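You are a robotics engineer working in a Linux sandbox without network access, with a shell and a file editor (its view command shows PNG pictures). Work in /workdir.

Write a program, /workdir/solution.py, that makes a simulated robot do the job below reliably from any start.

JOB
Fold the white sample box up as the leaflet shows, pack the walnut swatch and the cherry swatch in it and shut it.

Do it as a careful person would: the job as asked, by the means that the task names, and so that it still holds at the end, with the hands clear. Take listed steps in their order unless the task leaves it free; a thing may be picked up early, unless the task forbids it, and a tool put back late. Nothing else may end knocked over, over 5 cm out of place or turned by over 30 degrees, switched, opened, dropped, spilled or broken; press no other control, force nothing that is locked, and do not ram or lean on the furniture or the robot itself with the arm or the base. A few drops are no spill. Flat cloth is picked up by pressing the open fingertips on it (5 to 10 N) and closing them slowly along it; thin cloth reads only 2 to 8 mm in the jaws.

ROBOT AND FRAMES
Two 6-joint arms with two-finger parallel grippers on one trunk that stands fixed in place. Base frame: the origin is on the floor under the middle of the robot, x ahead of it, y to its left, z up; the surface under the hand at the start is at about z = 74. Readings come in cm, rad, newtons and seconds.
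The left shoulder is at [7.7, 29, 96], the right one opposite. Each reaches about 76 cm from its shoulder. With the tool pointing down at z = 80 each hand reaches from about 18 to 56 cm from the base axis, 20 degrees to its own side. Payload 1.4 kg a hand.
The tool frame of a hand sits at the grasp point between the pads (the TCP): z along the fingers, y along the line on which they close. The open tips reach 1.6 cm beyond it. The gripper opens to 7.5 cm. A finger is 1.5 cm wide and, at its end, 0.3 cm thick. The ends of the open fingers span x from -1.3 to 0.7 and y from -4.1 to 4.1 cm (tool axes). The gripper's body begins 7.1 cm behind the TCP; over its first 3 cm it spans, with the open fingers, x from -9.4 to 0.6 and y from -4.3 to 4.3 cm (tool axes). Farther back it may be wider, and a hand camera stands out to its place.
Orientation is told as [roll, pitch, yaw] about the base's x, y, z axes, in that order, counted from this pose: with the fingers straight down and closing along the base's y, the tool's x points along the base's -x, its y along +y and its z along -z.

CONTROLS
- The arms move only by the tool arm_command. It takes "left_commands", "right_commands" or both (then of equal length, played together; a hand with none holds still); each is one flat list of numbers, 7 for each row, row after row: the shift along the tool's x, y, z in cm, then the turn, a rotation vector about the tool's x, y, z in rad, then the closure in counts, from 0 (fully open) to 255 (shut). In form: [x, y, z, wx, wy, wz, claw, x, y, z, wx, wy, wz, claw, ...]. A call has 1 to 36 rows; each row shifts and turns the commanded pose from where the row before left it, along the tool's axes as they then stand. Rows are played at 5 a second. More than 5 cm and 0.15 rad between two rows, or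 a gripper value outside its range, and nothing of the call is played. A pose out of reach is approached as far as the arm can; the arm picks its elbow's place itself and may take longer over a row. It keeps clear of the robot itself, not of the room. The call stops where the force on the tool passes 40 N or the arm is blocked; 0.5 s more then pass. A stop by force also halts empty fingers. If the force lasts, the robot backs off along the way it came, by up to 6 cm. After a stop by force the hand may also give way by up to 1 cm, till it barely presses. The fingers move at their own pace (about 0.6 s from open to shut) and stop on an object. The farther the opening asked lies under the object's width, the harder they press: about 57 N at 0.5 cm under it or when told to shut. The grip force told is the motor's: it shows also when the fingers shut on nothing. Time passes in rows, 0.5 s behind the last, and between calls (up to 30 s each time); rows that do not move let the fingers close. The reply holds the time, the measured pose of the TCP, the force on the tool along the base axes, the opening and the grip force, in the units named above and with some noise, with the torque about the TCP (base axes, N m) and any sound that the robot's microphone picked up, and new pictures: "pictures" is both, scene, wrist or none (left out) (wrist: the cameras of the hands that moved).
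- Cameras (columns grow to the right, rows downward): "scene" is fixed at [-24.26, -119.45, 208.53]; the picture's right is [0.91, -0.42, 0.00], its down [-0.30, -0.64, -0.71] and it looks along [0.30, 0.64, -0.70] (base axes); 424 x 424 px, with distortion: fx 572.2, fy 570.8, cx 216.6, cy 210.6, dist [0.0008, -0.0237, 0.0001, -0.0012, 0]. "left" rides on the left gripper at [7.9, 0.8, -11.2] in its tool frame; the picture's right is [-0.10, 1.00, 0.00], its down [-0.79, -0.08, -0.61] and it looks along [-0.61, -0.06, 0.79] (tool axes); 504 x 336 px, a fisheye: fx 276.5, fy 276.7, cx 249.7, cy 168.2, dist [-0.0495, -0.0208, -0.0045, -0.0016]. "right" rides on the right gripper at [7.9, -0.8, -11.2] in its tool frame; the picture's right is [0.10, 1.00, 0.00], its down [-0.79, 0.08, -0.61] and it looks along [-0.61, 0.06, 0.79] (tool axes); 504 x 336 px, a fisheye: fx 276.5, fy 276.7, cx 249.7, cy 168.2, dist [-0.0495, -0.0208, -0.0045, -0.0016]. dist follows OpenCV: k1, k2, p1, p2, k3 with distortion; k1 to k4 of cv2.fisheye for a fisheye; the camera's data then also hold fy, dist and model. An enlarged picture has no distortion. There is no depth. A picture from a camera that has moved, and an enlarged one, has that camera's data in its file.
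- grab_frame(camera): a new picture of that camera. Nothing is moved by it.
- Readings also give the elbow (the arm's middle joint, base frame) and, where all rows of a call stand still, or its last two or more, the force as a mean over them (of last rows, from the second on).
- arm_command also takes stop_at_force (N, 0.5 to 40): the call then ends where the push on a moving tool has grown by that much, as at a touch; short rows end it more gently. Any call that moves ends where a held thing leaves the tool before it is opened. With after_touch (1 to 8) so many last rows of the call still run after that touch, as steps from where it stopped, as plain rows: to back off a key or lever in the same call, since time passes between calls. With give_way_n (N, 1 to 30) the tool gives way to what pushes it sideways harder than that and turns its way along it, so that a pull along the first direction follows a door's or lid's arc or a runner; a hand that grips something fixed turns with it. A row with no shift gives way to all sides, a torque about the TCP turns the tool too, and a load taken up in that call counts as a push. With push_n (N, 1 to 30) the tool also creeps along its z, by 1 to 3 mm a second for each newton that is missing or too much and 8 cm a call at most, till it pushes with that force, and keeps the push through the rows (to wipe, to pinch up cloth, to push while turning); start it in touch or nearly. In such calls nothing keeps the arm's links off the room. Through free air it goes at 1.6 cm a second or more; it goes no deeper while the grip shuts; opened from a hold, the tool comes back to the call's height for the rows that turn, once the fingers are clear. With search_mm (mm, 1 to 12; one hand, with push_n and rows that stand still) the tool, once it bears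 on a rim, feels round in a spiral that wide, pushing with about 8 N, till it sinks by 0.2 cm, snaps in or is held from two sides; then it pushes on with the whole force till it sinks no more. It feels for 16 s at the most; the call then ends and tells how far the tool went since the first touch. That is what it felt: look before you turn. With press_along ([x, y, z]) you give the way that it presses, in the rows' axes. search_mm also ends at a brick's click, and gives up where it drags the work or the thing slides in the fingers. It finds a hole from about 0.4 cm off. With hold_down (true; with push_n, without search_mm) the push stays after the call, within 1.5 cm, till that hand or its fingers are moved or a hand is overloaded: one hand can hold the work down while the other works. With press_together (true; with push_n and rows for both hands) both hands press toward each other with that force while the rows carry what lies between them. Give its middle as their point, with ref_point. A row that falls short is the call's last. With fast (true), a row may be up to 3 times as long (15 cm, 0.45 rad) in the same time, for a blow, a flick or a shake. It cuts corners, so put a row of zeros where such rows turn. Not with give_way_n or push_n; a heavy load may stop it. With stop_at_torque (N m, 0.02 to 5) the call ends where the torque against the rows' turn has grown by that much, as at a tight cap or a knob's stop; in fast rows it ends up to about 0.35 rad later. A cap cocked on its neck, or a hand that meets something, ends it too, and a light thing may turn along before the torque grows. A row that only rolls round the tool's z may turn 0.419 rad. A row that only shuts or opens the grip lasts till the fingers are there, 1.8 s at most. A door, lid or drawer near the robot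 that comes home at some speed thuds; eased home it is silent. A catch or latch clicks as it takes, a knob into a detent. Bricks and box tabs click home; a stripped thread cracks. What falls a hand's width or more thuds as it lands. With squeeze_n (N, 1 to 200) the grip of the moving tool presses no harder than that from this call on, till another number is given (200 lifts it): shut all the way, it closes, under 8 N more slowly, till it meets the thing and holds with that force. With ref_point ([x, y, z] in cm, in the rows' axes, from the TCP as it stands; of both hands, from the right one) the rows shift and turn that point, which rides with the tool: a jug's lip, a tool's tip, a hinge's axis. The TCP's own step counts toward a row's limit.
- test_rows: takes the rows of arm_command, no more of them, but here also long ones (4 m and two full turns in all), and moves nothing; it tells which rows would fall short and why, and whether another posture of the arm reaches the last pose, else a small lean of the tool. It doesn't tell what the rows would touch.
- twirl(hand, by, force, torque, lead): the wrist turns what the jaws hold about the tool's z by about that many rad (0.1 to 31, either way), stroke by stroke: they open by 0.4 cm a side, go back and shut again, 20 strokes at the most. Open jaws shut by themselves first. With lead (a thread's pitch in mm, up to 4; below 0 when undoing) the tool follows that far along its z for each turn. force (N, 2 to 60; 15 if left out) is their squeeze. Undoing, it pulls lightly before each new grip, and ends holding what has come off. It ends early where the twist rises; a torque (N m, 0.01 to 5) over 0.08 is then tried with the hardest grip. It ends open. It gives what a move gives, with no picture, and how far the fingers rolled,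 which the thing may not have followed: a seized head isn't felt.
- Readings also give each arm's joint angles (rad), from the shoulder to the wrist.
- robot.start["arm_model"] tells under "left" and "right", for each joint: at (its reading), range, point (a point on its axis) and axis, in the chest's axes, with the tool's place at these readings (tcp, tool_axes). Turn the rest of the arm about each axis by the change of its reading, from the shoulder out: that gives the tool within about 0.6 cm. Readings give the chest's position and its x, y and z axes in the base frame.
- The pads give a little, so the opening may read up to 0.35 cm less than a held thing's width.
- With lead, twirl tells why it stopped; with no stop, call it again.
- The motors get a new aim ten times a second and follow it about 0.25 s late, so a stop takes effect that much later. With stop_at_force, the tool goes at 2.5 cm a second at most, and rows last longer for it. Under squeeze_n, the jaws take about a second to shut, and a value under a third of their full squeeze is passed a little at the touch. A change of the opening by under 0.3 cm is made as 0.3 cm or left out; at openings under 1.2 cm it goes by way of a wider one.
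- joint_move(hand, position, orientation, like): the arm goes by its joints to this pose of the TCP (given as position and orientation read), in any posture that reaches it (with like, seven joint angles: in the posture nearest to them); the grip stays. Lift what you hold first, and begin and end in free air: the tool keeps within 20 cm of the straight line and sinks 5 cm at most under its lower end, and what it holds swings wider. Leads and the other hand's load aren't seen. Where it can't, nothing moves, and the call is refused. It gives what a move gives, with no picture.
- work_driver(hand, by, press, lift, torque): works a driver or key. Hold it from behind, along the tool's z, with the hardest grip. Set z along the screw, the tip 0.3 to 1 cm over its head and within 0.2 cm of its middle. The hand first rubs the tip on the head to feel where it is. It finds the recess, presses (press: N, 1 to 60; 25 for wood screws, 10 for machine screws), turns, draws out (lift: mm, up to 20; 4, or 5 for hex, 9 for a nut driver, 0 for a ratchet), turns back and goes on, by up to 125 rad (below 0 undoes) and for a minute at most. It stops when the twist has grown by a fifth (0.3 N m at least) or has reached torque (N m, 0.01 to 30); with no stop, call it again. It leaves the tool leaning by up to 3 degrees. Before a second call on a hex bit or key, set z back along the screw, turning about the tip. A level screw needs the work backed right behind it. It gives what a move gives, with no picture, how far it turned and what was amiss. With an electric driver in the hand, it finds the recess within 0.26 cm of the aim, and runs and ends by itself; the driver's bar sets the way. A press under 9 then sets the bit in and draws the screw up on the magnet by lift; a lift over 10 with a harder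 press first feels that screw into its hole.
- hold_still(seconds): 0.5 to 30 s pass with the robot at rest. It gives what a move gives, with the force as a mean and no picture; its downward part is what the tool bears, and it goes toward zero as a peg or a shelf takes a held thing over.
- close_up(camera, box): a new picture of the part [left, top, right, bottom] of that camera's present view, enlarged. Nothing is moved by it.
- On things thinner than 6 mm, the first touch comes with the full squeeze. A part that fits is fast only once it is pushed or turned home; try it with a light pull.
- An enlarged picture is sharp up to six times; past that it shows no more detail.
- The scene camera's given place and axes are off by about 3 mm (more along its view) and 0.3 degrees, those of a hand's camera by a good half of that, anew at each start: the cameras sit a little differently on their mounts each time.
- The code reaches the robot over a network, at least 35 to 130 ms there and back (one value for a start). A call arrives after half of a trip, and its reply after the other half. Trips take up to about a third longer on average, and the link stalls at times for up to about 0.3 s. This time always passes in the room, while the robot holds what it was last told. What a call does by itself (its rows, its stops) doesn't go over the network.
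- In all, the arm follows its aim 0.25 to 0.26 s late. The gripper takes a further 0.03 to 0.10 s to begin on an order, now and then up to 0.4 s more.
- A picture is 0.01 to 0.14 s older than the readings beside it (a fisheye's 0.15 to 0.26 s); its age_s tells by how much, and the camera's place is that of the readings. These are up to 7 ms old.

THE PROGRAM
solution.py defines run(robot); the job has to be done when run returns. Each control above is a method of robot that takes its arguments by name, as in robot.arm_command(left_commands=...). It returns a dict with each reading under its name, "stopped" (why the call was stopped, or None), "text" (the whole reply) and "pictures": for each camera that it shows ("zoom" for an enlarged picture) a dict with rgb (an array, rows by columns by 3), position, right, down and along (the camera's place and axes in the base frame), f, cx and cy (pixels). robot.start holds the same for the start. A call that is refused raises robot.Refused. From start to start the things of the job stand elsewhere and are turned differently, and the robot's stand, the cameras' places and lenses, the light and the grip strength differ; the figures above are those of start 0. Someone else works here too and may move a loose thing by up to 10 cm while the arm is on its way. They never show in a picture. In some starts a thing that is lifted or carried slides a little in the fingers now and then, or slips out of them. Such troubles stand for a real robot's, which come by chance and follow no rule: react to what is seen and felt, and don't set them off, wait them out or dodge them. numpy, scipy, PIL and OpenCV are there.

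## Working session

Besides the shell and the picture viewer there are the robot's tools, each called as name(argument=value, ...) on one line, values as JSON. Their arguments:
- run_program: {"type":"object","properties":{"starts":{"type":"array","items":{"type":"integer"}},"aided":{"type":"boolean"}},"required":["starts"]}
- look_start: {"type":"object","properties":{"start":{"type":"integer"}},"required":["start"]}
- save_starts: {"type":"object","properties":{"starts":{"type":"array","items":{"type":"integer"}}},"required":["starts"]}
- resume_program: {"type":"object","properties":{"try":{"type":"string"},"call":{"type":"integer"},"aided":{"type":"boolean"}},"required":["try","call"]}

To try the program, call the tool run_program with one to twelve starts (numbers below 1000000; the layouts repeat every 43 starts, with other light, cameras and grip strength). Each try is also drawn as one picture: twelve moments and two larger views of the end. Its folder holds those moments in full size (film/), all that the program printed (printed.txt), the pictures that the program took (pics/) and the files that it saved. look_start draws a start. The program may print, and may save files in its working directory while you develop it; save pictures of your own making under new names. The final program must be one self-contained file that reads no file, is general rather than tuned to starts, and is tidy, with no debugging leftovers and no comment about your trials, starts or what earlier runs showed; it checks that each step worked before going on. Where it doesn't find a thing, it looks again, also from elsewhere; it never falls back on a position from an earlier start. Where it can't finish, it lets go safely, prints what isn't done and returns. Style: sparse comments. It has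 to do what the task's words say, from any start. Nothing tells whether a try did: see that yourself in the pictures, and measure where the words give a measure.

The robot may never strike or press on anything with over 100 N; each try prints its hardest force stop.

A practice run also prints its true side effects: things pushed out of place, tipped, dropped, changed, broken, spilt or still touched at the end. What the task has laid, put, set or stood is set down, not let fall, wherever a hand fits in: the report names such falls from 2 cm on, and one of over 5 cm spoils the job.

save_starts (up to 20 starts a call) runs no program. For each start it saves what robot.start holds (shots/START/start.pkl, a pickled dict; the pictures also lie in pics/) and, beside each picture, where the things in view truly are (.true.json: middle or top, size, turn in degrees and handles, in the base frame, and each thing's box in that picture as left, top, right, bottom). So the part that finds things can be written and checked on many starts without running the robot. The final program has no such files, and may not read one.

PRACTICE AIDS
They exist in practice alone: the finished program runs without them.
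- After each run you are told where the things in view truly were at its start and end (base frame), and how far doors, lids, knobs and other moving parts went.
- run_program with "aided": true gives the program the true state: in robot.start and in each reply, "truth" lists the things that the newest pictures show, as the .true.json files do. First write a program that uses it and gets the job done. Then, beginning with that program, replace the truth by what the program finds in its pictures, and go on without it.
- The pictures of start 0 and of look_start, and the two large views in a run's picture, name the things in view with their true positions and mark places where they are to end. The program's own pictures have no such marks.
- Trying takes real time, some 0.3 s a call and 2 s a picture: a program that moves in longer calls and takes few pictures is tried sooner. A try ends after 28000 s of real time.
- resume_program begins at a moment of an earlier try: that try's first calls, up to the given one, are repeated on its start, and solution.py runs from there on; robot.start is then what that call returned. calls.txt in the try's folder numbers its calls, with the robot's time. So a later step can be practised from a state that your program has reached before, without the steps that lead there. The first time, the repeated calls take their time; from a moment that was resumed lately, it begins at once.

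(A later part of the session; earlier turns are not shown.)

```bash
cd /workdir && wc -l src/*.py dev/*.py && cat src/00_head.py src/10_blank.py src/20_arm.py
```

```text
    66 src/00_head.py
   147 src/10_blank.py
   157 src/20_arm.py
   173 src/30_see.py
    99 src/35_find.py
   182 src/40_cell.py
   128 src/50_plan.py
   282 src/60_strokes.py
    92 src/65_tasks.py
   124 src/70_hands.py
   151 src/75_eyes.py
    41 dev/base0.py
    33 dev/body.py
    89 dev/bot.py
   104 dev/box.py
    22 dev/cam.py
    72 dev/dbg.py
    38 dev/dry.py
    21 dev/e1.py
     4 dev/e10.py
    54 dev/e11.py
     6 dev/e12.py
    17 dev/e13.py
    21 dev/e14.py
     9 dev/e15.py
    11 dev/e16.py
     4 dev/e17.py
     4 dev/e18.py
     4 dev/e19.py
    21 dev/e2.py
     5 dev/e20.py
    26 dev/e21.py
    26 dev/e22.py
    12 dev/e23.py
    13 dev/e24.py
    14 dev/e25.py
    15 dev/e26.py
     7 dev/e27.py
     6 dev/e28.py
     9 dev/e29.py
    26 dev/e3.py
    10 dev/e30.py
     6 dev/e31.py
     3 dev/e32.py
    16 dev/e33.py
    15 dev/e4.py
    28 dev/e5.py
    21 dev/e6.py
    37 dev/e7.py
    36 dev/e8.py
    27 dev/e9.py
    13 dev/env.py
    21 dev/f1.py
    13 dev/f2.py
    17 dev/f3.py
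    12 dev/f4.py
    91 dev/fit.py
    42 dev/kin.py
    24 dev/maps.py
   119 dev/ops.py
    31 dev/p1.py
    25 dev/p2.py
    12 dev/p3.py
    19 dev/p4.py
    34 dev/tasks.py
    10 dev/x0.py
    45 dev/x1.py
   155 dev/x2.py
  3217 total
"""Folds the sample box from its flat blank, packs the two swatches and shuts the lid.

Lengths are in cm, forces in N. The box frame has its origin under the middle of the base, u towards
the far side wall, v towards the lid and z up.
"""
from collections import Counter, namedtuple
from contextlib import suppress
from copy import deepcopy
from itertools import product

import cv2
import numpy as np
from scipy.spatial.transform import Rotation

rad, deg, norm = np.radians, np.degrees, np.linalg.norm
U, V, Z = np.eye(3)
HANDS = ('left', 'right')


class Trouble(Exception):
    pass


def skew(a):
    return np.array([[0, -a[2], a[1]], [a[2], 0, -a[0]], [-a[1], a[0], 0]])


def rv(w):
    angle = norm(w)
    K = skew(np.asarray(w) / max(angle, 1e-12))
    return np.eye(3) + np.sin(angle) * K + (1 - np.cos(angle)) * K @ K


def rvec(R):
    return Rotation.from_matrix(R).as_rotvec()


def turn(axis, degrees):
    return rv(rad(degrees) * np.asarray(axis, float))


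def cross(a, b):
    return a[..., [1, 2, 0]] * b[..., [2, 0, 1]] - a[..., [2, 0, 1]] * b[..., [1, 2, 0]]


def dot(a, b):
    return np.sum(a * b, -1)


def unit(a):
    return a / (norm(a, axis=-1, keepdims=True) + 1e-12)


def heading(degrees):
    return np.array([np.cos(rad(degrees)), np.sin(rad(degrees)), 0])


def bearing(a):
    return deg(np.arctan2(a[1], a[0]))


def down(yaw=0, lean=0, towards=0):
    """Tool pointing down with its body towards yaw, then leant so that the fingers point towards a heading."""
    return turn(heading(towards - 90), lean) @ turn(Z, yaw) @ np.diag([-1.0, 1.0, -1.0])


# The blank

CARD = 0.3


def mirrored(half):
    return half + [(-u, v) for u, v in half[::-1]]


def blank_panels():
    """name: parent, a point of the crease, the way the panel lies from it, its convex outlines."""
    tabs = [[(s * 3.9, -18.18), (s * 7.0, -18.18), (s * 7.2, -17.88), (s * 3.7, -17.88)] for s in (1, -1)]
    panels = {
        'base': (None, (0, 0), (1, 0), [mirrored([(9.65, -8.16), (9.65, 8.17)])]),
        'front': ('base', (0, -8.16), (0, -1), [mirrored([(9.8, -12.86), (9.8, -8.16)])]),
        'top': ('front', (0, -12.86), (0, -1), [mirrored([(9.45, -13.54), (9.45, -12.86)])]),
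        'inner': ('top', (0, -13.54), (0, -1), [mirrored([(9.25, -17.88), (9.45, -13.54)])] + tabs),
        'back': ('base', (0, 8.17), (0, 1), [mirrored([(9.65, 8.17), (9.65, 12.87)])]),
        'lid': ('back', (0, 12.87), (0, 1), [mirrored([(9.2, 12.87), (9.2, 28.13)])]),
        'tuck': ('lid', (0, 28.13), (0, 1), [mirrored([(8.7, 28.13), (7.5, 32.0)])])}
    for s, at in ((1, 'far '), (-1, 'near ')):
        for name, parent, crease, way, shape in (
                ('side', 'base', (9.65, 0), (s, 0), [(9.65, -7.82), (14.37, -7.82), (14.37, 7.82), (9.65, 7.82)]),
                ('front ear', at + 'side', (0, -7.82), (0, -1),
                 [(10.03, -7.82), (10.03, -13.64), (13.22, -13.64), (14.22, -11.6), (14.22, -7.82)]),
                ('back ear', at + 'side', (0, 7.82), (0, 1),
                 [(10.03, 7.82), (14.22, 7.82), (14.22, 11.3), (13.22, 13.3), (10.03, 13.3)]),
                ('wing', 'lid', (9.2, 0), (s, 0),
                 [(9.2, 13.45), (9.95, 13.65), (10.75, 14.15), (11.5, 15.0), (12.3, 16.15), (13.1, 17.8), (13.1, 26.0),
                  (9.2, 27.45)])):
            panels[at + name] = (parent, (s * crease[0], crease[1]), way, [[(s * u, v) for u, v in shape]])
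    return panels


def borders(shape):
    """Start, direction, length and outward normal of each side of a convex outline."""
    start = np.array(shape, float)
    step = np.roll(start, -1, 0) - start
    out = unit(step)[:, ::-1] * [1, -1]
    return start, unit(step), norm(step, axis=1), out * np.sign(out[0] @ (start[0] - start.mean(0)))


BLANK = blank_panels()
NAMES = list(BLANK)
PIECES = [(i, *borders(shape)) for i, name in enumerate(NAMES) for shape in BLANK[name][3]]
CREASE = np.array([[*BLANK[name][1], CARD / 2] for name in NAMES])
WAY = np.array([[*BLANK[name][2], 0.0] for name in NAMES])
HINGE = cross(WAY, Z)
PARENT = [None] + [NAMES.index(BLANK[name][0]) for name in NAMES[1:]]


def carried():
    """[i, j] tells whether panel j swings with the crease of panel i."""
    below = np.eye(len(NAMES), dtype=bool)
    for i in range(len(NAMES) - 1, 0, -1):
        below[PARENT[i]] |= below[i]
    return below


def outline(step=0.4):
    """Samples along all borders: panel, point, outward normal, and whether the border is a crease."""
    rows = []
    for i, *sides in PIECES:
        for start, way, length, out in zip(*sides):
            n = max(1, int(length / step))
            for p in start + ((np.arange(n) + 0.5) / n * length)[:, None] * way:
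                joined = any(np.all(np.sum((p + 0.05 * out - a) * o, 1) < 0.02) for _, a, _, _, o in PIECES)
                rows.append([i, *p, CARD / 2, *out, 0, joined])
    rows = np.array(rows)
    return rows[:, 0].astype(int), rows[:, 1:4], rows[:, 4:7], rows[:, 7] > 0


CARRIED = carried()
EDGE_PANEL, EDGE_POINT, EDGE_OUT, EDGE_JOINED = outline()


class Shape:
    """The blank with its base at (B, c) and its creases at the given angles."""

    def __init__(self, B, c, angles):
        self.R, self.t = np.empty((len(NAMES), 3, 3)), np.empty((len(NAMES), 3))
        self.R[0], self.t[0], self.angles = B, c, angles
        for i in range(1, len(NAMES)):
            j = PARENT[i]
            self.R[i] = self.R[j] @ rv(angles[i] * HINGE[i])
            self.t[i] = self.t[j] + (self.R[j] - self.R[i]) @ CREASE[i]

    def angle(self, name):
        return deg(self.angles[NAMES.index(name)])

    def folded(self, folds):
        angles = [rad(folds[name]) if name in folds else a for name, a in zip(NAMES, self.angles)]
        return Shape(self.R[0], self.t[0], angles)

    def at(self, name, u, v, z=CARD / 2):
        i = NAMES.index(name)
        return self.R[i] @ [u, v, z] + self.t[i]

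    def flat(self):
        """The panels that lie on the table."""
        return [name for name, R, t in zip(NAMES, self.R, self.t) if R[2, 2] > 0.99 and abs(t[2] - self.t[0, 2]) < 2]

    def axes(self, name):
        return self.R[NAMES.index(name)]

    def edge(self, idx, face):
        """Points on one face of the card, and the outward and face normals there."""
        R = self.R[EDGE_PANEL[idx]]
        local = EDGE_POINT[idx] + np.multiply.outer(face, Z) * CARD / 2
        return (np.einsum('nij,nj->ni', R, local) + self.t[EDGE_PANEL[idx]],
                np.einsum('nij,nj->ni', R, EDGE_OUT[idx]), R[:, :, 2])

    def hit(self, eye, points):
        """Share of the way from the eye to each point at which the ray first meets the card."""
        first = np.full(len(points), np.inf)
        for i, start, _, _, out in PIECES:
            e, d = (eye - self.t[i]) @ self.R[i], (points - eye) @ self.R[i]
            for z in (0, CARD):
                s = (z - e[2]) / np.where(np.abs(d[:, 2]) < 1e-9, 1e-9, d[:, 2])
                inside = ((e[:2] + s[:, None] * d[:, :2]) @ out.T < np.sum(start * out, 1)).all(1)
                first = np.where(inside & (s > 0), np.minimum(first, s), first)
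        return first

    def seen(self, eye):
        """Border samples in sight that have something darker beyond them, and the face turned to the eye."""
        idx = np.arange(len(EDGE_POINT))
        middle, out, up = self.edge(idx, 0 * idx)
        ray = unit(eye - middle)
        facing = np.sum(ray * up, 1)
        P = self.edge(idx, np.sign(facing))[0]
        near = 1 - 0.1 / norm(eye - P, axis=1)
        beyond = self.hit(eye, P + 0.25 * out)
        rim = (np.sum(ray * out, 1) > 0.25) & ~EDGE_JOINED & (beyond > near)
        keep = (self.hit(eye, P - 0.1 * out) > near) & (np.abs(facing) > 0.12) & (np.isinf(beyond) | rim)
        return idx[keep], np.sign(facing[keep])

    def gap(self, balls, skip=()):
        """Least distance from any of the balls to the card."""
        best = np.inf
        for i, start, _, _, out in PIECES:
            if NAMES[i] not in skip:
                p = (balls[..., :3] - self.t[i]) @ self.R[i]
                beside = np.maximum((p[..., :2] @ out.T - dot(start, out)).max(-1), 0)
                best = np.minimum(best, (np.hypot(beside, p[..., 2] - CARD / 2) - CARD / 2 - balls[..., 3]).min(-1))
        return best


# The arms

SERVO = np.array([80, 80, 80, 10, 10, 10]) * 100.0  # N cm per rad
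FLEX = rad([0.12, 0.05, 0.05, 0.3, 0.35, 0.5]) / 100  # rad per N cm
OPEN = 7.5
TIP = np.array([0.15, 0, 1.6])
WRIST = np.array([-4.4, 0, -16.62])
LINKS = [3.8] * 3 + [4.3] * 7 + [4.5]  # radii of the balls from the wrist to the elbow


def hand_balls():
    """Balls (x, y, z, r) that cover the shut hand in its tool frame, and the finger that each moves with."""
    balls = []
    for s in (-1, 1):
        for t in np.linspace(0, 1, 6):
            balls.append((0.4 + 0.3 * t, s * (0.1 + 1.5 * t), 1.3 - 6.4 * t, 0.35 + 0.7 * t, s))
            balls.append((-0.2 - 6.7 * t, s * (0.1 + 1.8 * t), 1.3 - 5.9 * t, 0.35 + 0.8 * t, s))
    balls += [(x, y, -6.9, 1.1, 0) for x in (-9.2, -4.4, 0.4) for y in (-5.7, -1.9, 1.9, 5.7)]
    balls += [(-4.4, 0, z, 3.0, 0) for z in (-11, -14, -16.5)]
    balls += [(3.5, 0, -12.2, 1.2, 0), (6.3, 0, -12.2, 1.2, 0), (9.3, 0, -11.9, 2.3, 0)]
    return np.array(balls)


HAND = hand_balls()
FINGERS = HAND[:, 4] != 0
ZERO = np.zeros(3)


class Step(namedtuple('Step', 'at R point width force torque', defaults=(TIP, OPEN, ZERO, ZERO))):
    """A point of the tool at a place, with the load that the hand exerts there; may hold arrays of them."""

    @property
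    def tcp(self):
        return self.at - dot(self.R, self.point[..., None, :])

    def raised(self, height):
        return Step(self.at + height * Z, self.R, self.point, self.width)

    def moved(self, R, t):
        return Step(self.at @ R.T + t, R @ self.R, self.point, self.width, self.force @ R.T, self.torque @ R.T)


def lowest(R):
    """The corner of the fingertip that meets the table first."""
    return TIP - 0.55 * np.clip(R[2, 0] * 10, -1, 1) * U


def with_radii(middles, radii):
    return np.concatenate([middles, np.broadcast_to(np.reshape(radii, (-1, 1)), middles.shape[:-1] + (1,))], -1)


def hand_at(p, R, width):
    local = HAND[:, :3] + np.multiply.outer(np.divide(width, 2), np.outer(HAND[:, 4], V))
    return with_radii(local @ np.swapaxes(R, -1, -2) + p[..., None, :], HAND[:, 3])


def read_pose(reply, hand):
    R = Rotation.from_euler('xyz', reply[hand + '_orientation']).as_matrix() @ down()
    return np.array(reply[hand + '_position'], float), R


class Arm:
    """Kinematics and state of one arm. Joint angles are true ones: the reading plus self.offset."""

    def __init__(self, start, hand):
        model = start['arm_model'][hand]
        chest, origin = np.array(start['chest axes'], float).T, np.array(start['chest position'], float)
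        self.hand = hand
        self.side = 1 if hand == 'left' else -1
        self.joints = [i for i, a in enumerate(model['axis']) if norm(a) > 0.5]
        self.home, self.range = np.array(model['at'])[self.joints], np.array(model['range'])[self.joints]
        self.point = np.array(model['point'])[self.joints] @ chest.T + origin
        self.axis = unit(np.array(model['axis'])[self.joints] @ chest.T)
        self.K = np.array([skew(a) for a in self.axis])
        self.tcp = chest @ model['tcp'] + origin
        self.tool = Rotation.from_matrix(chest @ np.array(model['tool_axes']).T).as_matrix()
        p, R, points, _ = self.fk(np.array([0, 0, 0, 0, np.pi / 2, 0]))
        self.links = np.diff(np.vstack([points[:4], p + R @ WRIST]) @ [1j, 0, 1])
        self.range[2, 0] = 0.3 - np.angle(self.links[2] / self.links[1])
        self.offset, self.claw, self.holding, self.load, self.adrift = np.zeros(6), 0, None, np.zeros((0, 4)), False
        self.read(start)
        self.aim, self.aim_pose = self.reading, read_pose(start, hand)

    def read(self, reply):
        self.reading = np.array(reply[self.hand + '_joint angles'])[self.joints]
        self.width = reply[self.hand + '_gripper_width']
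        self.force = np.array(reply[self.hand + '_wrist_force'])

    @property
    def q(self):
        return self.reading + self.offset - (self.aim - self.reading) * SERVO * FLEX

    def fk(self, q):
        """TCP, tool axes, and a point and the direction of each joint's axis."""
        d = (q - self.home)[..., None, None]
        steps = np.eye(3) + np.sin(d) * self.K + (1 - np.cos(d)) * (self.K @ self.K)
        R, t = np.eye(3), np.zeros(3)
        points, axes = np.empty(q.shape + (3,)), np.empty(q.shape + (3,))
        for i in range(6):
            points[..., i, :], axes[..., i, :] = R @ self.point[i] + t, R @ self.axis[i]
            R = R @ steps[..., i, :, :]
            t = points[..., i, :] - R @ self.point[i]
        return R @ self.tcp + t, R @ self.tool, points, axes

    def where(self, point=TIP):
        p, R = self.fk(self.q)[:2]
        return p + R @ point

    def ik(self, p, R):
        """Joint angles for a pose, elbow up; a pose out of reach gives a straight elbow."""
        shoulder, upper, lower, last = self.links
        wrist = p + R @ WRIST - self.point[0]
        radial = unit(wrist * [1, 1, 0])
        lateral = cross(Z, radial)
        axis = unit(cross(R[..., 2], lateral))
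        pitch = (np.arctan2(dot(axis, radial), axis[..., 2]) + np.pi / 2) % (2 * np.pi)
        span = wrist[..., 2] + 1j * dot(wrist, radial) - shoulder - last * np.exp(1j * pitch)
        cosine = (abs(span) ** 2 - abs(upper) ** 2 - abs(lower) ** 2) / (2 * abs(upper * lower))
        elbow = np.arccos(np.clip(cosine, -1, 1)) - np.angle(lower / upper)
        lift = np.angle(span / (upper + lower * np.exp(1j * elbow)))
        return np.stack([-self.side * np.arctan2(wrist[..., 1], wrist[..., 0]), lift, elbow, pitch - lift - elbow,
                         np.arccos(np.clip(-self.side * dot(R[..., 2], lateral), -1, 1)),
                         self.side * np.arctan2(-dot(R[..., 1], axis), -dot(R[..., 0], axis))], -1)

    def margin(self, q):
        """Distance in rad to the nearest joint limit."""
        return np.minimum(q - self.offset - self.range[:, 0], self.range[:, 1] - q + self.offset).min(-1)

    def solve(self, step):
        """Joint angles for a step, and those to aim at, so that the soft joints exert its load there."""
        q = self.ik(step.tcp, step.R)
        _, _, points, axes = self.fk(q)
        moment = cross(step.at[..., None, :] - points, step.force[..., None, :]) + step.torque[..., None, :]
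        return q, q + dot(axes, moment) * (1 / SERVO + FLEX)

    def balls(self, q, width=None):
        p, R, points, axes = self.fk(q)
        elbow, wrist, fifth = (points[..., i, :] for i in (2, 3, 4))
        knee = elbow - 5.8 * cross(axes[..., 2, :], unit(wrist - elbow))
        motor = fifth + 3.1 * self.side * axes[..., 4, :]
        links = np.stack([*np.linspace(wrist, motor, 3), *np.linspace(knee, wrist, 7), elbow], -2)
        load = self.load[:, :3] @ np.swapaxes(R, -1, -2) + p[..., None, :]
        return np.concatenate([hand_at(p, R, self.width if width is None else width),
                               with_radii(links, LINKS), with_radii(load, self.load[:, 3])], -2)


def ball_gap(A, B):
    """Least gap between the balls A (..., n, 4) and the balls B (m, 4)."""
    squares = dot(A[..., :3], A[..., :3])[..., None] + dot(B[:, :3], B[:, :3]) - 2 * A[..., :3] @ B[:, :3].T
    return ((np.sqrt(np.abs(squares)) - B[:, 3]).min(-1) - A[..., 3]).min(-1)


def block_gap(balls, middle, half, R=np.eye(3)):
    outside = np.abs((balls[..., :3] - middle) @ R) - half
    return (norm(np.maximum(outside, 0), axis=-1) + np.minimum(outside.max(-1), 0) - balls[..., 3]).min(-1)
```

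```bash
cd /workdir && cat src/30_see.py src/35_find.py
```

```text
# Pictures

class View:
    """An undistorted picture with its camera; what the robot itself hides is blanked out."""

    def __init__(self, picture, balls):
        self.rgb, self.f = picture['rgb'], picture['f']
        self.centre = np.array([picture['cx'], picture['cy']])
        self.eye = np.array(picture['position'], float)
        self.M = np.array([picture['right'], picture['down'], picture['along']], float).T
        soft = cv2.GaussianBlur(self.rgb, (0, 0), 1.5).astype(np.float32)
        top, low = soft.max(2), soft.min(2)
        dark = ((top < 0.45 * np.percentile(top, 90)) & (top - low < 0.25 * top + 6)).astype(np.uint8)
        square = np.ones((7, 7), np.uint8)
        hidden = cv2.dilate(cv2.morphologyEx(dark, cv2.MORPH_OPEN, square), square) > 0
        rays = unit(np.dstack([*(np.indices(dark.shape)[::-1] - self.centre[:, None, None]), np.full(dark.shape, self.f)]))
        for *middle, radius in balls:
            local = (middle - self.eye) @ self.M
            hidden |= rays @ local > np.sqrt(max(local @ local - radius ** 2, 0))
        self.log = cv2.GaussianBlur(np.log(self.rgb.astype(np.float32) + 25), (0, 0), 0.8)
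        self.log[hidden] = np.nan
        self.tone = self.log[..., 2] - 0.75 * self.log[..., 0]

    def blank_out(self, middle, half, R):
        corners, depth = self.project(middle + (np.array(list(product((-1, 1), repeat=3))) * (half + 0.4)) @ R.T)
        if depth.min() > 2:
            cv2.fillConvexPoly(self.log, cv2.convexHull(corners.astype(np.int32)), [np.nan] * 3)

    def colours(self, points):
        """Log colours at an array of points of two dimensions."""
        return sample(self.log, np.clip(self.project(points)[0], -9, 9999))

    def project(self, points):
        local = (points - self.eye) @ self.M
        return self.f * local[..., :2] / np.maximum(local[..., 2:], 1e-3) + self.centre, local[..., 2]

    def slope(self, points, normals):
        """How far each point's image moves along its normal, per cm that the point moves."""
        local = (points - self.eye) @ self.M
        depth = np.maximum(local[:, 2:], 1e-3)
        return np.column_stack([normals, -np.sum(normals * local[:, :2] / depth, 1)]) @ self.M.T * self.f / depth

    def across(self, shape, idx, face):
        """Border samples that lie in the picture: index, face, point, pixel and outward normal in the picture."""
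        P, out, up = shape.edge(idx, face)
        uv, depth = self.project(P)
        normal = unit(self.project(P + 0.05 * cross(up, out))[0] - uv)[:, ::-1] * [1, -1]
        normal *= np.sign(np.sum(normal * (self.project(P + 0.05 * out)[0] - uv), 1))[:, None]
        ok = (depth > 4) & (uv > 3).all(1) & (uv < np.array(self.rgb.shape[1::-1]) - 3).all(1)
        return idx[ok], face[ok], P[ok], uv[ok], normal[ok]

    def edges(self, uv, normal, reach):
        """Offset and strength of the likeliest fall from light to dark along each normal."""
        steps = np.arange(-np.ceil(reach.max()) - 1.5, np.ceil(reach.max()) + 1.6, 0.5)
        line = sample(self.tone, uv[:, None] + steps[None, :, None] * normal[:, None])
        fall = np.nan_to_num(line[:, :-4] - line[:, 4:])
        before, here, after, steps = fall[:, :-2], fall[:, 1:-1], fall[:, 2:], steps[3:-3]
        peak = (here >= before) & (here > after) & (before > 0) & (after > 0) & (np.abs(steps) <= reach[:, None])
        score = np.where(peak, np.minimum(here, 0.2) * np.exp(-0.5 * (steps / reach[:, None]) ** 2), 0)
        best = np.arange(len(uv)), score.argmax(1)
        bend = np.minimum(before[best] - 2 * here[best] + after[best], -1e-6)
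        return steps[best[1]] + 0.25 * (before[best] - after[best]) / bend, score[best] / 0.2


def sample(image, uv):
    return cv2.remap(image, np.asarray(uv, np.float32), None, cv2.INTER_LINEAR, borderValue=[np.nan] * 4)


class Tracker:
    """Kalman filter over the box's place, its creases, and each arm's joint offsets and camera mount."""
    SHIFT, TURN, FOLD = slice(0, 3), slice(3, 6), slice(6, 6 + len(NAMES))

    def __init__(self, table):
        self.x = np.zeros(self.FOLD.stop + 36)
        self.x[2] = table
        arm = np.r_[rad([1, 1, 1, 1.5, 1.5, 2]), np.zeros(6), [0.15] * 3, rad([0.2] * 3)]
        self.C = np.diag(np.r_[2, 2, 0.2, 0, 0, 0.1, np.zeros(len(NAMES)), arm, arm] ** 2)

    def own(self, arm):
        """The states of an arm: joint offsets, their part that holds for one picture only, and the camera mount."""
        return self.FOLD.stop + 18 * HANDS.index(arm.hand) + np.arange(18)

    def doubt(self, index, sigma, value=None):
        """Forget what is known of these states."""
        self.C[index, :], self.C[:, index] = 0, 0
        where = np.arange(len(self.x))[index]
        self.C[where, where] = np.square(sigma)
        if value is not None:
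            self.x[index] = value

    @property
    def pose(self):
        return np.array([*self.x[:2], deg(self.x[5])])

    def put(self, pose, shift, degrees):
        self.doubt([0, 1, 5], [shift, shift, rad(degrees)], [*pose[:2], rad(pose[2])])

    def may_have_moved(self, shift, degrees):
        self.C[[0, 1, 5], [0, 1, 5]] += np.square([shift, shift, rad(degrees)])

    def expect(self, folds, sigma):
        for name, degrees in folds.items():
            self.doubt(self.FOLD.start + NAMES.index(name), rad(sigma), rad(degrees))

    def angle(self, name):
        return deg(self.x[self.FOLD][NAMES.index(name)])

    def spread(self, name):
        return deg(np.sqrt(np.diag(self.C)[self.FOLD][NAMES.index(name)]))

    def shape(self, x=None):
        x = self.x.copy() if x is None else x
        return Shape(rv(x[3:6] * [1, 1, 0]) @ rv(x[5] * Z), x[:3], x[self.FOLD])

    def place(self, view, x):
        """Put the view's camera where the state says it is; returns the twists that would move it."""
        own = x[self.own(view.arm)]
        p, R, points, axes = view.arm.fk(view.q + own[:6] + own[6:12])
        view.eye, view.M = p + R @ (view.mount[0] + own[12:15]), R @ rv(own[15:]) @ view.mount[1]
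        joints = np.column_stack([axes, cross(points, axes)])
        return np.vstack([joints, joints, np.column_stack([np.zeros((3, 3)), R.T]),
                          np.column_stack([R.T, cross(view.eye, R.T)])])

    def jacobian(self, view, x, shape, idx, P, normal):
        twists = np.zeros((len(x), 6))
        twists[self.own(view.arm)] = -self.place(view, x)
        twists[self.SHIFT, 3:] = np.eye(3)
        twists[self.TURN] = np.column_stack([np.eye(3), cross(x[:3], np.eye(3))])
        hinges = np.einsum('nij,nj->ni', shape.R, HINGE)
        twists[self.FOLD] = np.column_stack([hinges, cross(np.einsum('nij,nj->ni', shape.R, CREASE) + shape.t, hinges)])
        slope = view.slope(P, normal)
        J = np.column_stack([cross(P, slope), slope]) @ twists.T
        J[:, self.FOLD] *= CARRIED[:, EDGE_PANEL[idx]].T
        return J, norm(slope, axis=1)

    def fitted(self, view, folds={}, sigma=6, pose=None):
        """A copy that has started from a guess and matched the blank's borders to a hand's picture.

        Its found and missed count the border samples in sight that the picture does and does not bear out.
        """
        new = deepcopy(self)
        new.doubt(self.own(view.arm)[6:12], rad(0.25), 0)
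        new.expect(folds, sigma)
        if pose is not None:
            new.put(pose, 0.7, 2)
        new.found = new.missed = 0
        x, C = new.x.copy(), new.C
        for share in (1, 0.7, 0.45, 0.25, 0.12, 0.05, 0, 0):
            shape = self.shape(x)
            self.place(view, x)
            idx, face, P, uv, normal = view.across(shape, *shape.seen(view.eye))
            if len(idx) < 10:
                return new
            J, scale = self.jacobian(view, x, shape, idx, P, normal)
            noise = np.hypot(0.4, 0.05 * scale)
            wide = np.sqrt(np.sum(J @ (share ** 2 * new.C + C * (share < 0.3)) * J, 1))
            reach = np.minimum(2.5 * wide + 4 * noise, 45)
            offset, strength = view.edges(uv, normal, reach)
            rest, spread = offset, np.maximum(reach / 4, noise)
            for _ in range(4):
                weight = (strength > 0.25) / (8 * spread ** 2 + 8 * rest ** 2)
                A = J.T @ (weight[:, None] * J)
                C = new.C @ np.linalg.inv(np.eye(len(x)) + A @ new.C)
                step = new.x - x + C @ (J.T @ (weight * offset) + A @ (x - new.x))
                rest = offset - J @ step
            x = x + step
        new.x, new.C = x, (C + C.T) / 2
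        shown = np.isfinite(sample(view.tone, uv[None])[0])
        new.matched = idx[shown], ((strength > 0.25) & (np.abs(rest) < 2.5 * noise))[shown]
        new.found, new.missed = new.matched[1].sum(), (~new.matched[1]).sum()
        return new


# Finding things

SWATCH = np.array([11, 4.8, 1.7])
LEAFLET = np.array([42, 29.7, 63.3])  # width, height and slope in degrees


def paler(step):
    return np.minimum(step[..., 2] + 0.15, step[..., 2] - step[..., 0])


def redder(step):
    return np.maximum(np.minimum(-0.6 * step[..., 1], 2 * (step[..., 0] - step[..., 1])), -0.03)


def search(views, rim, contrast, pose, reach, swing, finest=0.2, allowed=lambda places: True):
    """The pose (x, y, yaw) near a given one at which a thing's rim stands out best, and how much it does.

    rim(view, pose) gives points of the rim and their outward directions, about the thing's upright axis.
    """
    step, merit = np.clip(reach / 8, finest, 1.0), 0
    while step >= finest:
        ticks = step * np.arange(-np.ceil(reach / step), np.ceil(reach / step) + 1)
        grid = np.stack(np.meshgrid(pose[0] + ticks, pose[1] + ticks, [0]), -1).reshape(-1, 1, 3)
        rims = [(view, *(a[::1 + int(len(a) * step / 60)] for a in rim(view, pose))) for view in views]
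        notch = deg(step / max(norm(points[:, :2], axis=1).max(initial=1) for _, points, _ in rims)) * 1.4
        yaws = pose[2] + notch * np.arange(-np.ceil(swing / notch), np.ceil(swing / notch) + 1)
        total, count = np.zeros((2, len(yaws), len(grid)))
        for (i, yaw), (view, points, out) in product(enumerate(yaws), rims):
            if len(points):
                inner, outer = (view.colours(grid + (points + off * out) @ turn(Z, yaw).T)
                                for off in (-0.2 - 0.5 * step, 0.2 + step))
                value = np.clip(contrast(inner - outer) / 0.15, -1, 1)
                total[i] += np.nansum(value, 1)
                count[i] += np.where(np.isnan(value), 0.5, 1).sum(1)
        score = np.where(allowed(grid[:, 0]), total / (count + 1), -1)
        i, j = np.unravel_index(score.argmax(), score.shape)
        pose, merit = np.array([*grid[j, 0, :2], yaws[i]]), score[i, j]
        reach, swing, step = 1.5 * step, 1.5 * notch, step / 2.4
    return pose, merit


def oblong(length, width):
    rows = [(start + f * size * way, out) for start, way, size, out in
            zip(*borders(mirrored([(length / 2, -width / 2), (length / 2, width / 2)])))
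            for f in (np.arange(int(size)) + 0.5) / int(size)]
    return np.pad(np.array(rows), ((0, 0), (0, 0), (0, 1))).swapaxes(0, 1)


def swatch_rim(floor, rough=False):
    """A block shows its lower border towards the eye and its upper border away from it."""
    points, out = oblong(*SWATCH[:2])

    def rim(view, pose):
        eye = (view.eye - [*pose[:2], 0]) @ turn(Z, pose[2])
        return points + np.outer(floor + SWATCH[2] * np.where(rough, 0.5, dot(eye - points, out) < 0), Z), out
    return rim


def box_rim(shape):
    def rim(view, pose):
        R = turn(Z, pose[2])
        upright = Shape(np.eye(3), shape.t[0] * Z, shape.angles)
        return upright.edge(*upright.seen((view.eye - [*pose[:2], 0]) @ R))[:2]
    return rim


def leaflet_rim(table):
    """The lower part of the leaflet, about the middle of its foot; it leans back along x."""
    points, out = oblong(*LEAFLET[1::-1])
    points = points + LEAFLET[1] / 2 * U
    low, R = points[:, 0] < 8, turn(V, -LEAFLET[2])
    return lambda view, pose: (points[low] @ R.T + table * Z, out[low] @ R.T)


def leaflet_block(pose, table, width=LEAFLET[0]):
    R = turn(Z, pose[2]) @ turn(V, -LEAFLET[2])
    return np.array([*pose[:2], table]) + R @ [LEAFLET[1] / 2, 0, -3], np.array([LEAFLET[1] / 2, width / 2, 3]), R


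def table_outline(views, shape):
    """The convex hull of what has the colour of the table around the blank."""
    grid = np.stack(np.meshgrid(np.arange(5., 90), np.arange(-75., 76), [shape.t[0, 2]]), -1)[:, :, 0]
    points, out, _ = shape.edge(np.flatnonzero(~EDGE_JOINED), 0)
    votes = np.zeros(grid.shape[:2])
    for view in views:
        beside = view.colours((points + 1.5 * out)[None])[0]
        beside = beside[np.isfinite(beside[:, 0])]
        if len(beside) > 40:
            wood, seen = (np.log(np.exp(c) - 20) for c in (np.median(beside, 0), view.colours(grid)))
            red, green, blue = np.moveaxis(seen - wood, -1, 0)
            alike = (np.abs(red - blue) < 0.4 * (wood[0] - wood[2])) & (np.abs(red - green) < 0.1) & (green > -0.7)
            votes += np.where(np.isnan(red), 0, alike - 0.6) / norm(grid - view.eye, axis=2) ** 3
    wood = votes > 0
    wood |= shape.gap(with_radii(grid[:, :, None], 0)) < 2
    _, parts = cv2.connectedComponents(cv2.morphologyEx(wood.astype(np.uint8), cv2.MORPH_OPEN, np.ones((7, 7))))
    middle = parts[np.unravel_index(norm(grid - shape.t[0], axis=2).argmin(), wood.shape)]
    return borders(cv2.convexHull(grid[parts == middle][:, :2].astype(np.float32))[:, 0])
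```

```bash
cd /workdir && cat src/40_cell.py src/50_plan.py
```

```text
# Moving and looking

PLATFORM = np.array([3.65, 0, 82.15]), np.array([13.65, 45, 4.35])
TABLE = 74.0


class Cell:
    """The robot with what it knows of the table."""

    def __init__(self, robot):
        self.robot, self.reply = robot, robot.start
        self.arms = {hand: Arm(robot.start, hand) for hand in HANDS}
        self.box = Tracker(TABLE)
        self.things, self.swatches, self.top, self.view = {}, [], None, None
        self.clicks = 0
        self.random = np.random.default_rng(0)

    @property
    def table(self):
        return self.box.x[2]

    def inland(self, points):
        """How far points lie within the table's edges; under the robot these cannot be seen."""
        start, _, _, out = self.top
        return (dot(start, out) - np.maximum(points[..., :2], [20, -np.inf]) @ out.T).min(-1)

    def other(self, arm):
        return self.arms['right' if arm.hand == 'left' else 'left']

    def take(self, reply):
        self.reply = reply
        self.clicks += sum(line.count('click') for line in reply['text'].splitlines() if line.startswith('heard'))
        for arm in self.arms.values():
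            arm.read(reply)

    def rows(self, arm, path, pace):
        """Rows, with the aim after each, for a path of (joint angles, opening or None)."""
        rows, aim, (p, R), claw = [], arm.aim, arm.aim_pose, arm.claw
        for goal, width in path:
            goal, start, first = goal - arm.offset, aim, claw
            last = claw if width is None else 255 * np.clip(1 - width / OPEN, 0, 1)
            ends = [arm.fk(start + f * (goal - start))[:2] for f in np.linspace(0, 1, 5)]
            length = max(max(norm(b[0] - a[0]) / pace, norm(rvec(a[1].T @ b[1])) / min(0.13, pace / 20))
                         for a, b in zip(ends, ends[1:]))
            n = max(1, int(np.ceil(4 * length)))
            for f in np.arange(1, n + 1) / n:
                aim, claw = start + f * (goal - start), first + f * (last - first)
                to, To = arm.fk(aim)[:2]
                rows.append(([*R.T @ (to - p), *rvec(R.T @ To), round(claw)], aim, (to, To)))
                p, R = to, To
        return rows

    def play(self, paths, pace=4.0, wait=0, **options):
        """Move the arms along their paths together; False if the robot stopped on the way."""
        rows = {arm: self.rows(arm, path, pace) for arm, path in paths.items()}
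        n = max(map(len, rows.values())) + wait
        for r in rows.values():
            r += [([0] * 6 + r[-1][0][6:], *r[-1][1:])] * (n - len(r))
        for i in range(0, n, 36):
            commands = {a.hand + '_commands': [float(x) for row in r[i:i + 36] for x in row[0]] for a, r in rows.items()}
            self.take(self.robot.arm_command(**commands, **options))
            short = 'out of reach' in self.reply['text']
            for arm, r in rows.items():
                row, arm.aim, arm.aim_pose = r[i:i + 36][-1]
                arm.claw = row[6]
                if self.reply['stopped'] or short:
                    arm.aim, arm.aim_pose, arm.adrift = arm.reading, read_pose(self.reply, arm.hand), True
            if self.reply['stopped'] or short:
                return False
        return True

    def resume(self, arm):
        """After a stop the commanded pose is not known exactly; a joint move in free air sets it anew."""
        p, R = arm.aim_pose
        angles = Rotation.from_matrix(R @ down()).as_euler('xyz')
        with suppress(self.robot.Refused):
            self.take(self.robot.joint_move(hand=arm.hand, position=p.tolist(), orientation=angles.tolist(),
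                                            like=list(self.reply[arm.hand + '_joint angles'])))
            arm.adrift = False

    def grip(self, arm, width, wait=2, **options):
        return self.play({arm: [(arm.aim + arm.offset, width)]}, wait=wait, **options)

    def room(self, arm, q, width=None, other=None):
        """Clearance of an arm from the robot itself and from the things that stay where they are."""
        balls = arm.balls(q, width)
        gaps = [block_gap(balls, *block) for block in (PLATFORM, *self.things.values())]
        return np.min(gaps + ([] if other is None else [ball_gap(balls, other)]), 0) - 0.5

    def other_balls(self, arm):
        other = self.other(arm)
        return np.vstack([other.balls(other.q), other.balls(other.aim + other.offset)])

    def route(self, arm, goal, width):
        """A path in joint space that keeps clear of everything, or None."""
        shape, other, start = self.box.shape(), self.other_balls(arm), arm.aim + arm.offset

        def gap(q):
            balls = np.vstack([arm.balls(q, w) for w in {round(arm.width), round(width)}])
            return min(self.room(arm, q, max(width, arm.width), other) + 1, shape.gap(balls),
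                       (balls[:, 2] - balls[:, 3]).min() - self.table)

        ends = [(q, gap(q) - 0.2, min(arm.margin(q) - 0.001, 0.05)) for q in (start, goal)]

        def slack(q):
            if arm.margin(q) < min(m for _, _, m in ends):
                return -1
            return gap(q) - min(2.0, *(g + 4 * norm(q - end) for end, g, _ in ends))

        def free(a, b):
            length, gone = norm((b - a) * [55, 55, 45, 28, 24, 12]) + 1e-6, 0
            while gone < length:
                s = slack(a + (b - a) * gone / length)
                if s < 0:
                    return False
                gone += max(0.7, s + 0.7)
            return slack(b) >= 0

        def raised(q, height):
            p, R = arm.fk(q)[:2]
            return arm.ik(p + height * Z, R)

        if free(start, goal):
            return [goal]
        trees = [[(start, None)], [(goal, None)]]
        seeds = [(k, raised(q, h)) for h in (4, 8, 14) for k, q in enumerate((start, goal))]
        for i in range(500):
            k, q = seeds[i] if i < len(seeds) else (i % 2, None)
            if q is None:
                q = start + self.random.random() * (goal - start) + self.random.normal(0, 0.15 + i / 600, 6)
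            near = min(trees[k], key=lambda n: norm(n[0] - q))
            if not free(near[0], q):
                continue
            trees[k].append((q, near))
            across = min(trees[1 - k], key=lambda n: norm(n[0] - q))
            if free(q, across[0]):
                halves = [[], []]
                for half, node in ((halves[k], trees[k][-1]), (halves[1 - k], across)):
                    while node:
                        half.append(node[0])
                        node = node[1]
                path, short = halves[0][::-1] + halves[1], []
                while len(path) > 1:
                    j = next(j for j in range(len(path) - 1, 0, -1) if j == 1 or free(path[0], path[j]))
                    path = path[j:]
                    short.append(path[0])
                return short
        return None

    def travel(self, arm, goal, width=None, wait=1):
        path = self.route(arm, goal, arm.width if width is None else width)
        if path is None:
            raise Trouble(f'no free way for the {arm.hand} arm')
        if not self.play({arm: [(q, width) for q in path]}, wait=wait):
            raise Trouble(f'the {arm.hand} arm was stopped on its way')
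        if arm.adrift:
            self.resume(arm)

    def settle(self, arm, q, within=0.2):
        """Work off what joint friction leaves of a move in free air."""
        goal = arm.fk(q)
        for _ in range(4):
            if norm(arm.where() - goal[0] - goal[1] @ TIP) < within:
                return
            self.play({arm: [(arm.aim + arm.offset + q - arm.q, None)]}, wait=1)

    def snap(self, arm):
        other = self.other(arm)
        picture = self.robot.close_up(camera=arm.hand, box=[20, 0, 484, 335])['pictures']['zoom']
        view = View(picture, other.balls(other.q)[len(HAND):])
        p, R = read_pose(self.reply, arm.hand)
        view.arm, view.q, view.mount = arm, arm.q - arm.offset, (R.T @ (view.eye - p), R.T @ view.M)
        self.box.place(view, self.box.x)
        return view

    def adopt(self, box):
        self.box = box
        for arm in self.arms.values():
            own = box.x[box.own(arm)]
            arm.offset = own[:6] + own[6:12]


# Planning

FAIR, GOOD, AMPLE = 0.3, 0.9, 1.5  # merits of a plan, about its least clearance
OUTLINE = [0, 12, 24, 27, 32, 35, 36, 38, 41, 42, 44, 49]
RIM = np.flatnonzero(~EDGE_JOINED)[::3]
FEET = [('base', u, v) for u in (-8, 8) for v in (-7, 7)] + [('lid', u, v) for u in (-6, 6) for v in (15, 25)]


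def card_room(steps, shapes, touched):
    """Clearance of the hand from the table and from the raised panels; its fingers may meet the touched ones."""
    balls = hand_at(steps.tcp, steps.R, steps.width)
    room = (balls[..., 2] - balls[..., 3] - shapes[0].t[0, 2])[..., HAND[:, 2] < -2].min((1, 2)) * 2
    for k, shape in shapes.items():
        here, flat = balls[:, k % balls.shape[1]], shape.flat()
        room = np.minimum(room, np.minimum(shape.gap(here[:, ~FINGERS], flat),
                                           shape.gap(here[:, FINGERS], flat + list(touched)) + 0.5))
    return room


def apart(worker, helpers, firm):
    """Gap between a working arm and each helping one; a rough pass leaves the likeliest for a fine one."""
    rough = ball_gap(helpers[0][:, OUTLINE], worker[0, 1::3][:, OUTLINE].reshape(-1, 4))
    near, gaps = np.argsort(-np.minimum(rough - 1.5, firm) - 0.01 * rough)[:20], np.full(len(rough), -1.0)
    gaps[near] = np.min([ball_gap(b[near], a[::-2].reshape(-1, 4)) for a, b in zip(worker, helpers)], 0) - 0.8
    return gaps


class Task:
    """The ways of doing one stroke. stroke(shape, *option) gives its steps and the creases' angles at each.

    The other hand does the helper's task meanwhile, and comes nearest at that task's step numbered nearest.
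    """

    def __init__(self, shape, stroke, options, touched=(), liking=lambda *option: 0, helper=None, nearest=0):
        self.stroke, self.options, self.helper, self.nearest = stroke, list(options), helper, nearest
        strokes = [stroke(shape, *option) for option in self.options]
        shapes = {k: shape.folded(folds) for k, (_, folds) in enumerate(strokes[0]) if folds is not None}
        self.steps = Step(*(np.array([[step[i] for step, _ in s] for s in strokes], float) for i in range(6)))
        self.room = card_room(self.steps, shapes, touched)
        self.liking = np.array([liking(*option) for option in self.options], float)
        if helper:
            room = card_room(Step(*(a[:, :1] for a in helper.steps)), shapes, ())
            helper.room = np.minimum(helper.room, room)

    def way(self, shape, option):
        return [step for step, _ in self.stroke(shape, *option)]


Plan = namedtuple('Plan', 'merit arm option help')


class Planner(Cell):

    def rate(self, arm, task, R=np.eye(3), t=ZERO):
        """The ways that this arm can take, their merits, and its balls as they stand and as they are commanded."""
        good = np.flatnonzero(task.room > 0)
        steps = Step(*(a[good] for a in task.steps)).moved(R, t)
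        q, aim = arm.solve(steps)
        merit = np.minimum(task.room[good], 10 * np.minimum(arm.margin(q), arm.margin(aim)).min(1) - 0.3)
        good, q, aim, width, merit = (a[merit > 0] for a in (good, q, aim, steps.width, merit))
        (p, R), (to, To) = arm.fk(q)[:2], arm.fk(aim)[:2]
        twist = np.arccos(np.minimum((np.sum(R * To, (2, 3)) - 1) / 2, 1))
        strain = np.maximum(norm(to - p, axis=2) / 11.5, twist / 0.35)
        balls = np.stack([arm.balls(q, width), arm.balls(aim, width)])
        room = [8 * (1 - strain), block_gap(balls, *PLATFORM).min(0) - 0.5]
        room += [block_gap(balls[0], *block) - 0.3 for block in self.things.values()]
        return good, np.minimum(np.min(room, (0, 2), initial=AMPLE), merit), balls

    def plan(self, task, R=np.eye(3), t=ZERO, enough=np.inf):
        """The best way to do a task, were the box first moved by (R, t)."""
        best, score, helper = Plan(-1, None, None, None), -np.inf, task.helper
        for arm in self.arms.values():
            good, merit, balls = self.rate(arm, task, R, t)
            if helper and merit.max(initial=0) > 0:
                ways, firm, bodies = self.rate(self.other(arm), helper, R, t)
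                if not len(ways):
                    continue
            for i in np.argsort(-worth(merit, task.liking[good]))[:16]:
                value, liking, option = merit[i], task.liking[good[i]], None
                if value > 0 and worth(value, liking) > score and helper:
                    both = np.minimum(firm, apart(balls[:, i], bodies[:, :, helper.nearest], firm))
                    j = np.argmax(worth(both, helper.liking[ways]))
                    value, option = min(value, both[j]), helper.options[ways[j]]
                if value > 0 and worth(value, liking) > score:
                    best, score = Plan(value, arm, task.options[good[i]], option), worth(value, liking)
                if best.merit > enough:
                    return best
        return best

    def stands(self, shape, R, t):
        """Room that the box would have on the table, were it moved by (R, t)."""
        feet = np.array([shape.at(*foot) for foot in FEET if foot[0] in shape.flat()]) @ R.T + t
        rim = with_radii(shape.edge(RIM, 0 * RIM)[0] @ R.T + t, 0)
        return min(self.inland(feet).min(), *(block_gap(rim, *block) for block in (PLATFORM, *self.things.values())))

    def best_move(self, tasks):
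        """A small shift and turn of the box after which many of these tasks, in their order, are well within reach."""
        shape, (*_, yaw), best, score = self.box.shape(), self.box.pose, None, -np.inf
        centre, least = shape.t[0], min(self.stands(shape, np.eye(3), ZERO) - 0.3, 0.8)
        turns = (np.arange(-45, 91, 15) - yaw + 180) % 360 - 180 if 'lid' in shape.flat() else [0]
        moves = [(np.array([x, y, centre[2]]) - centre, angle)
                 for x, y, angle in product(np.arange(25, 50, 2.), np.arange(-22, 23, 4.), turns)]
        for cost, way, angle in sorted(((norm(w) / 25 + abs(a) / 50, w, a) for w, a in moves), key=lambda m: m[0]):
            if len(tasks) - cost < score:
                break
            if all(self.stands(shape, *motion(centre, f * way, f * angle)) > room
                   for f, room in ((1, 1.5), (0.75, least), (0.5, least), (0.25, least))):
                value = 0
                for task in tasks:
                    merit = self.plan(task, *motion(centre, way, angle), enough=GOOD).merit
                    if merit < FAIR:
                        value -= 9 * (value == 0)
                        break
                    value += min(1, 1 + 1.5 * (merit - GOOD))
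                if value - cost > max(score, -8):
                    best, score = (way, angle), value - cost
        return best


def worth(merit, liking):
    return merit + liking + 3 * np.minimum(merit - 0.6, 0)


def motion(centre, way, angle):
    R = turn(Z, angle)
    return R, centre + way - R @ centre
```

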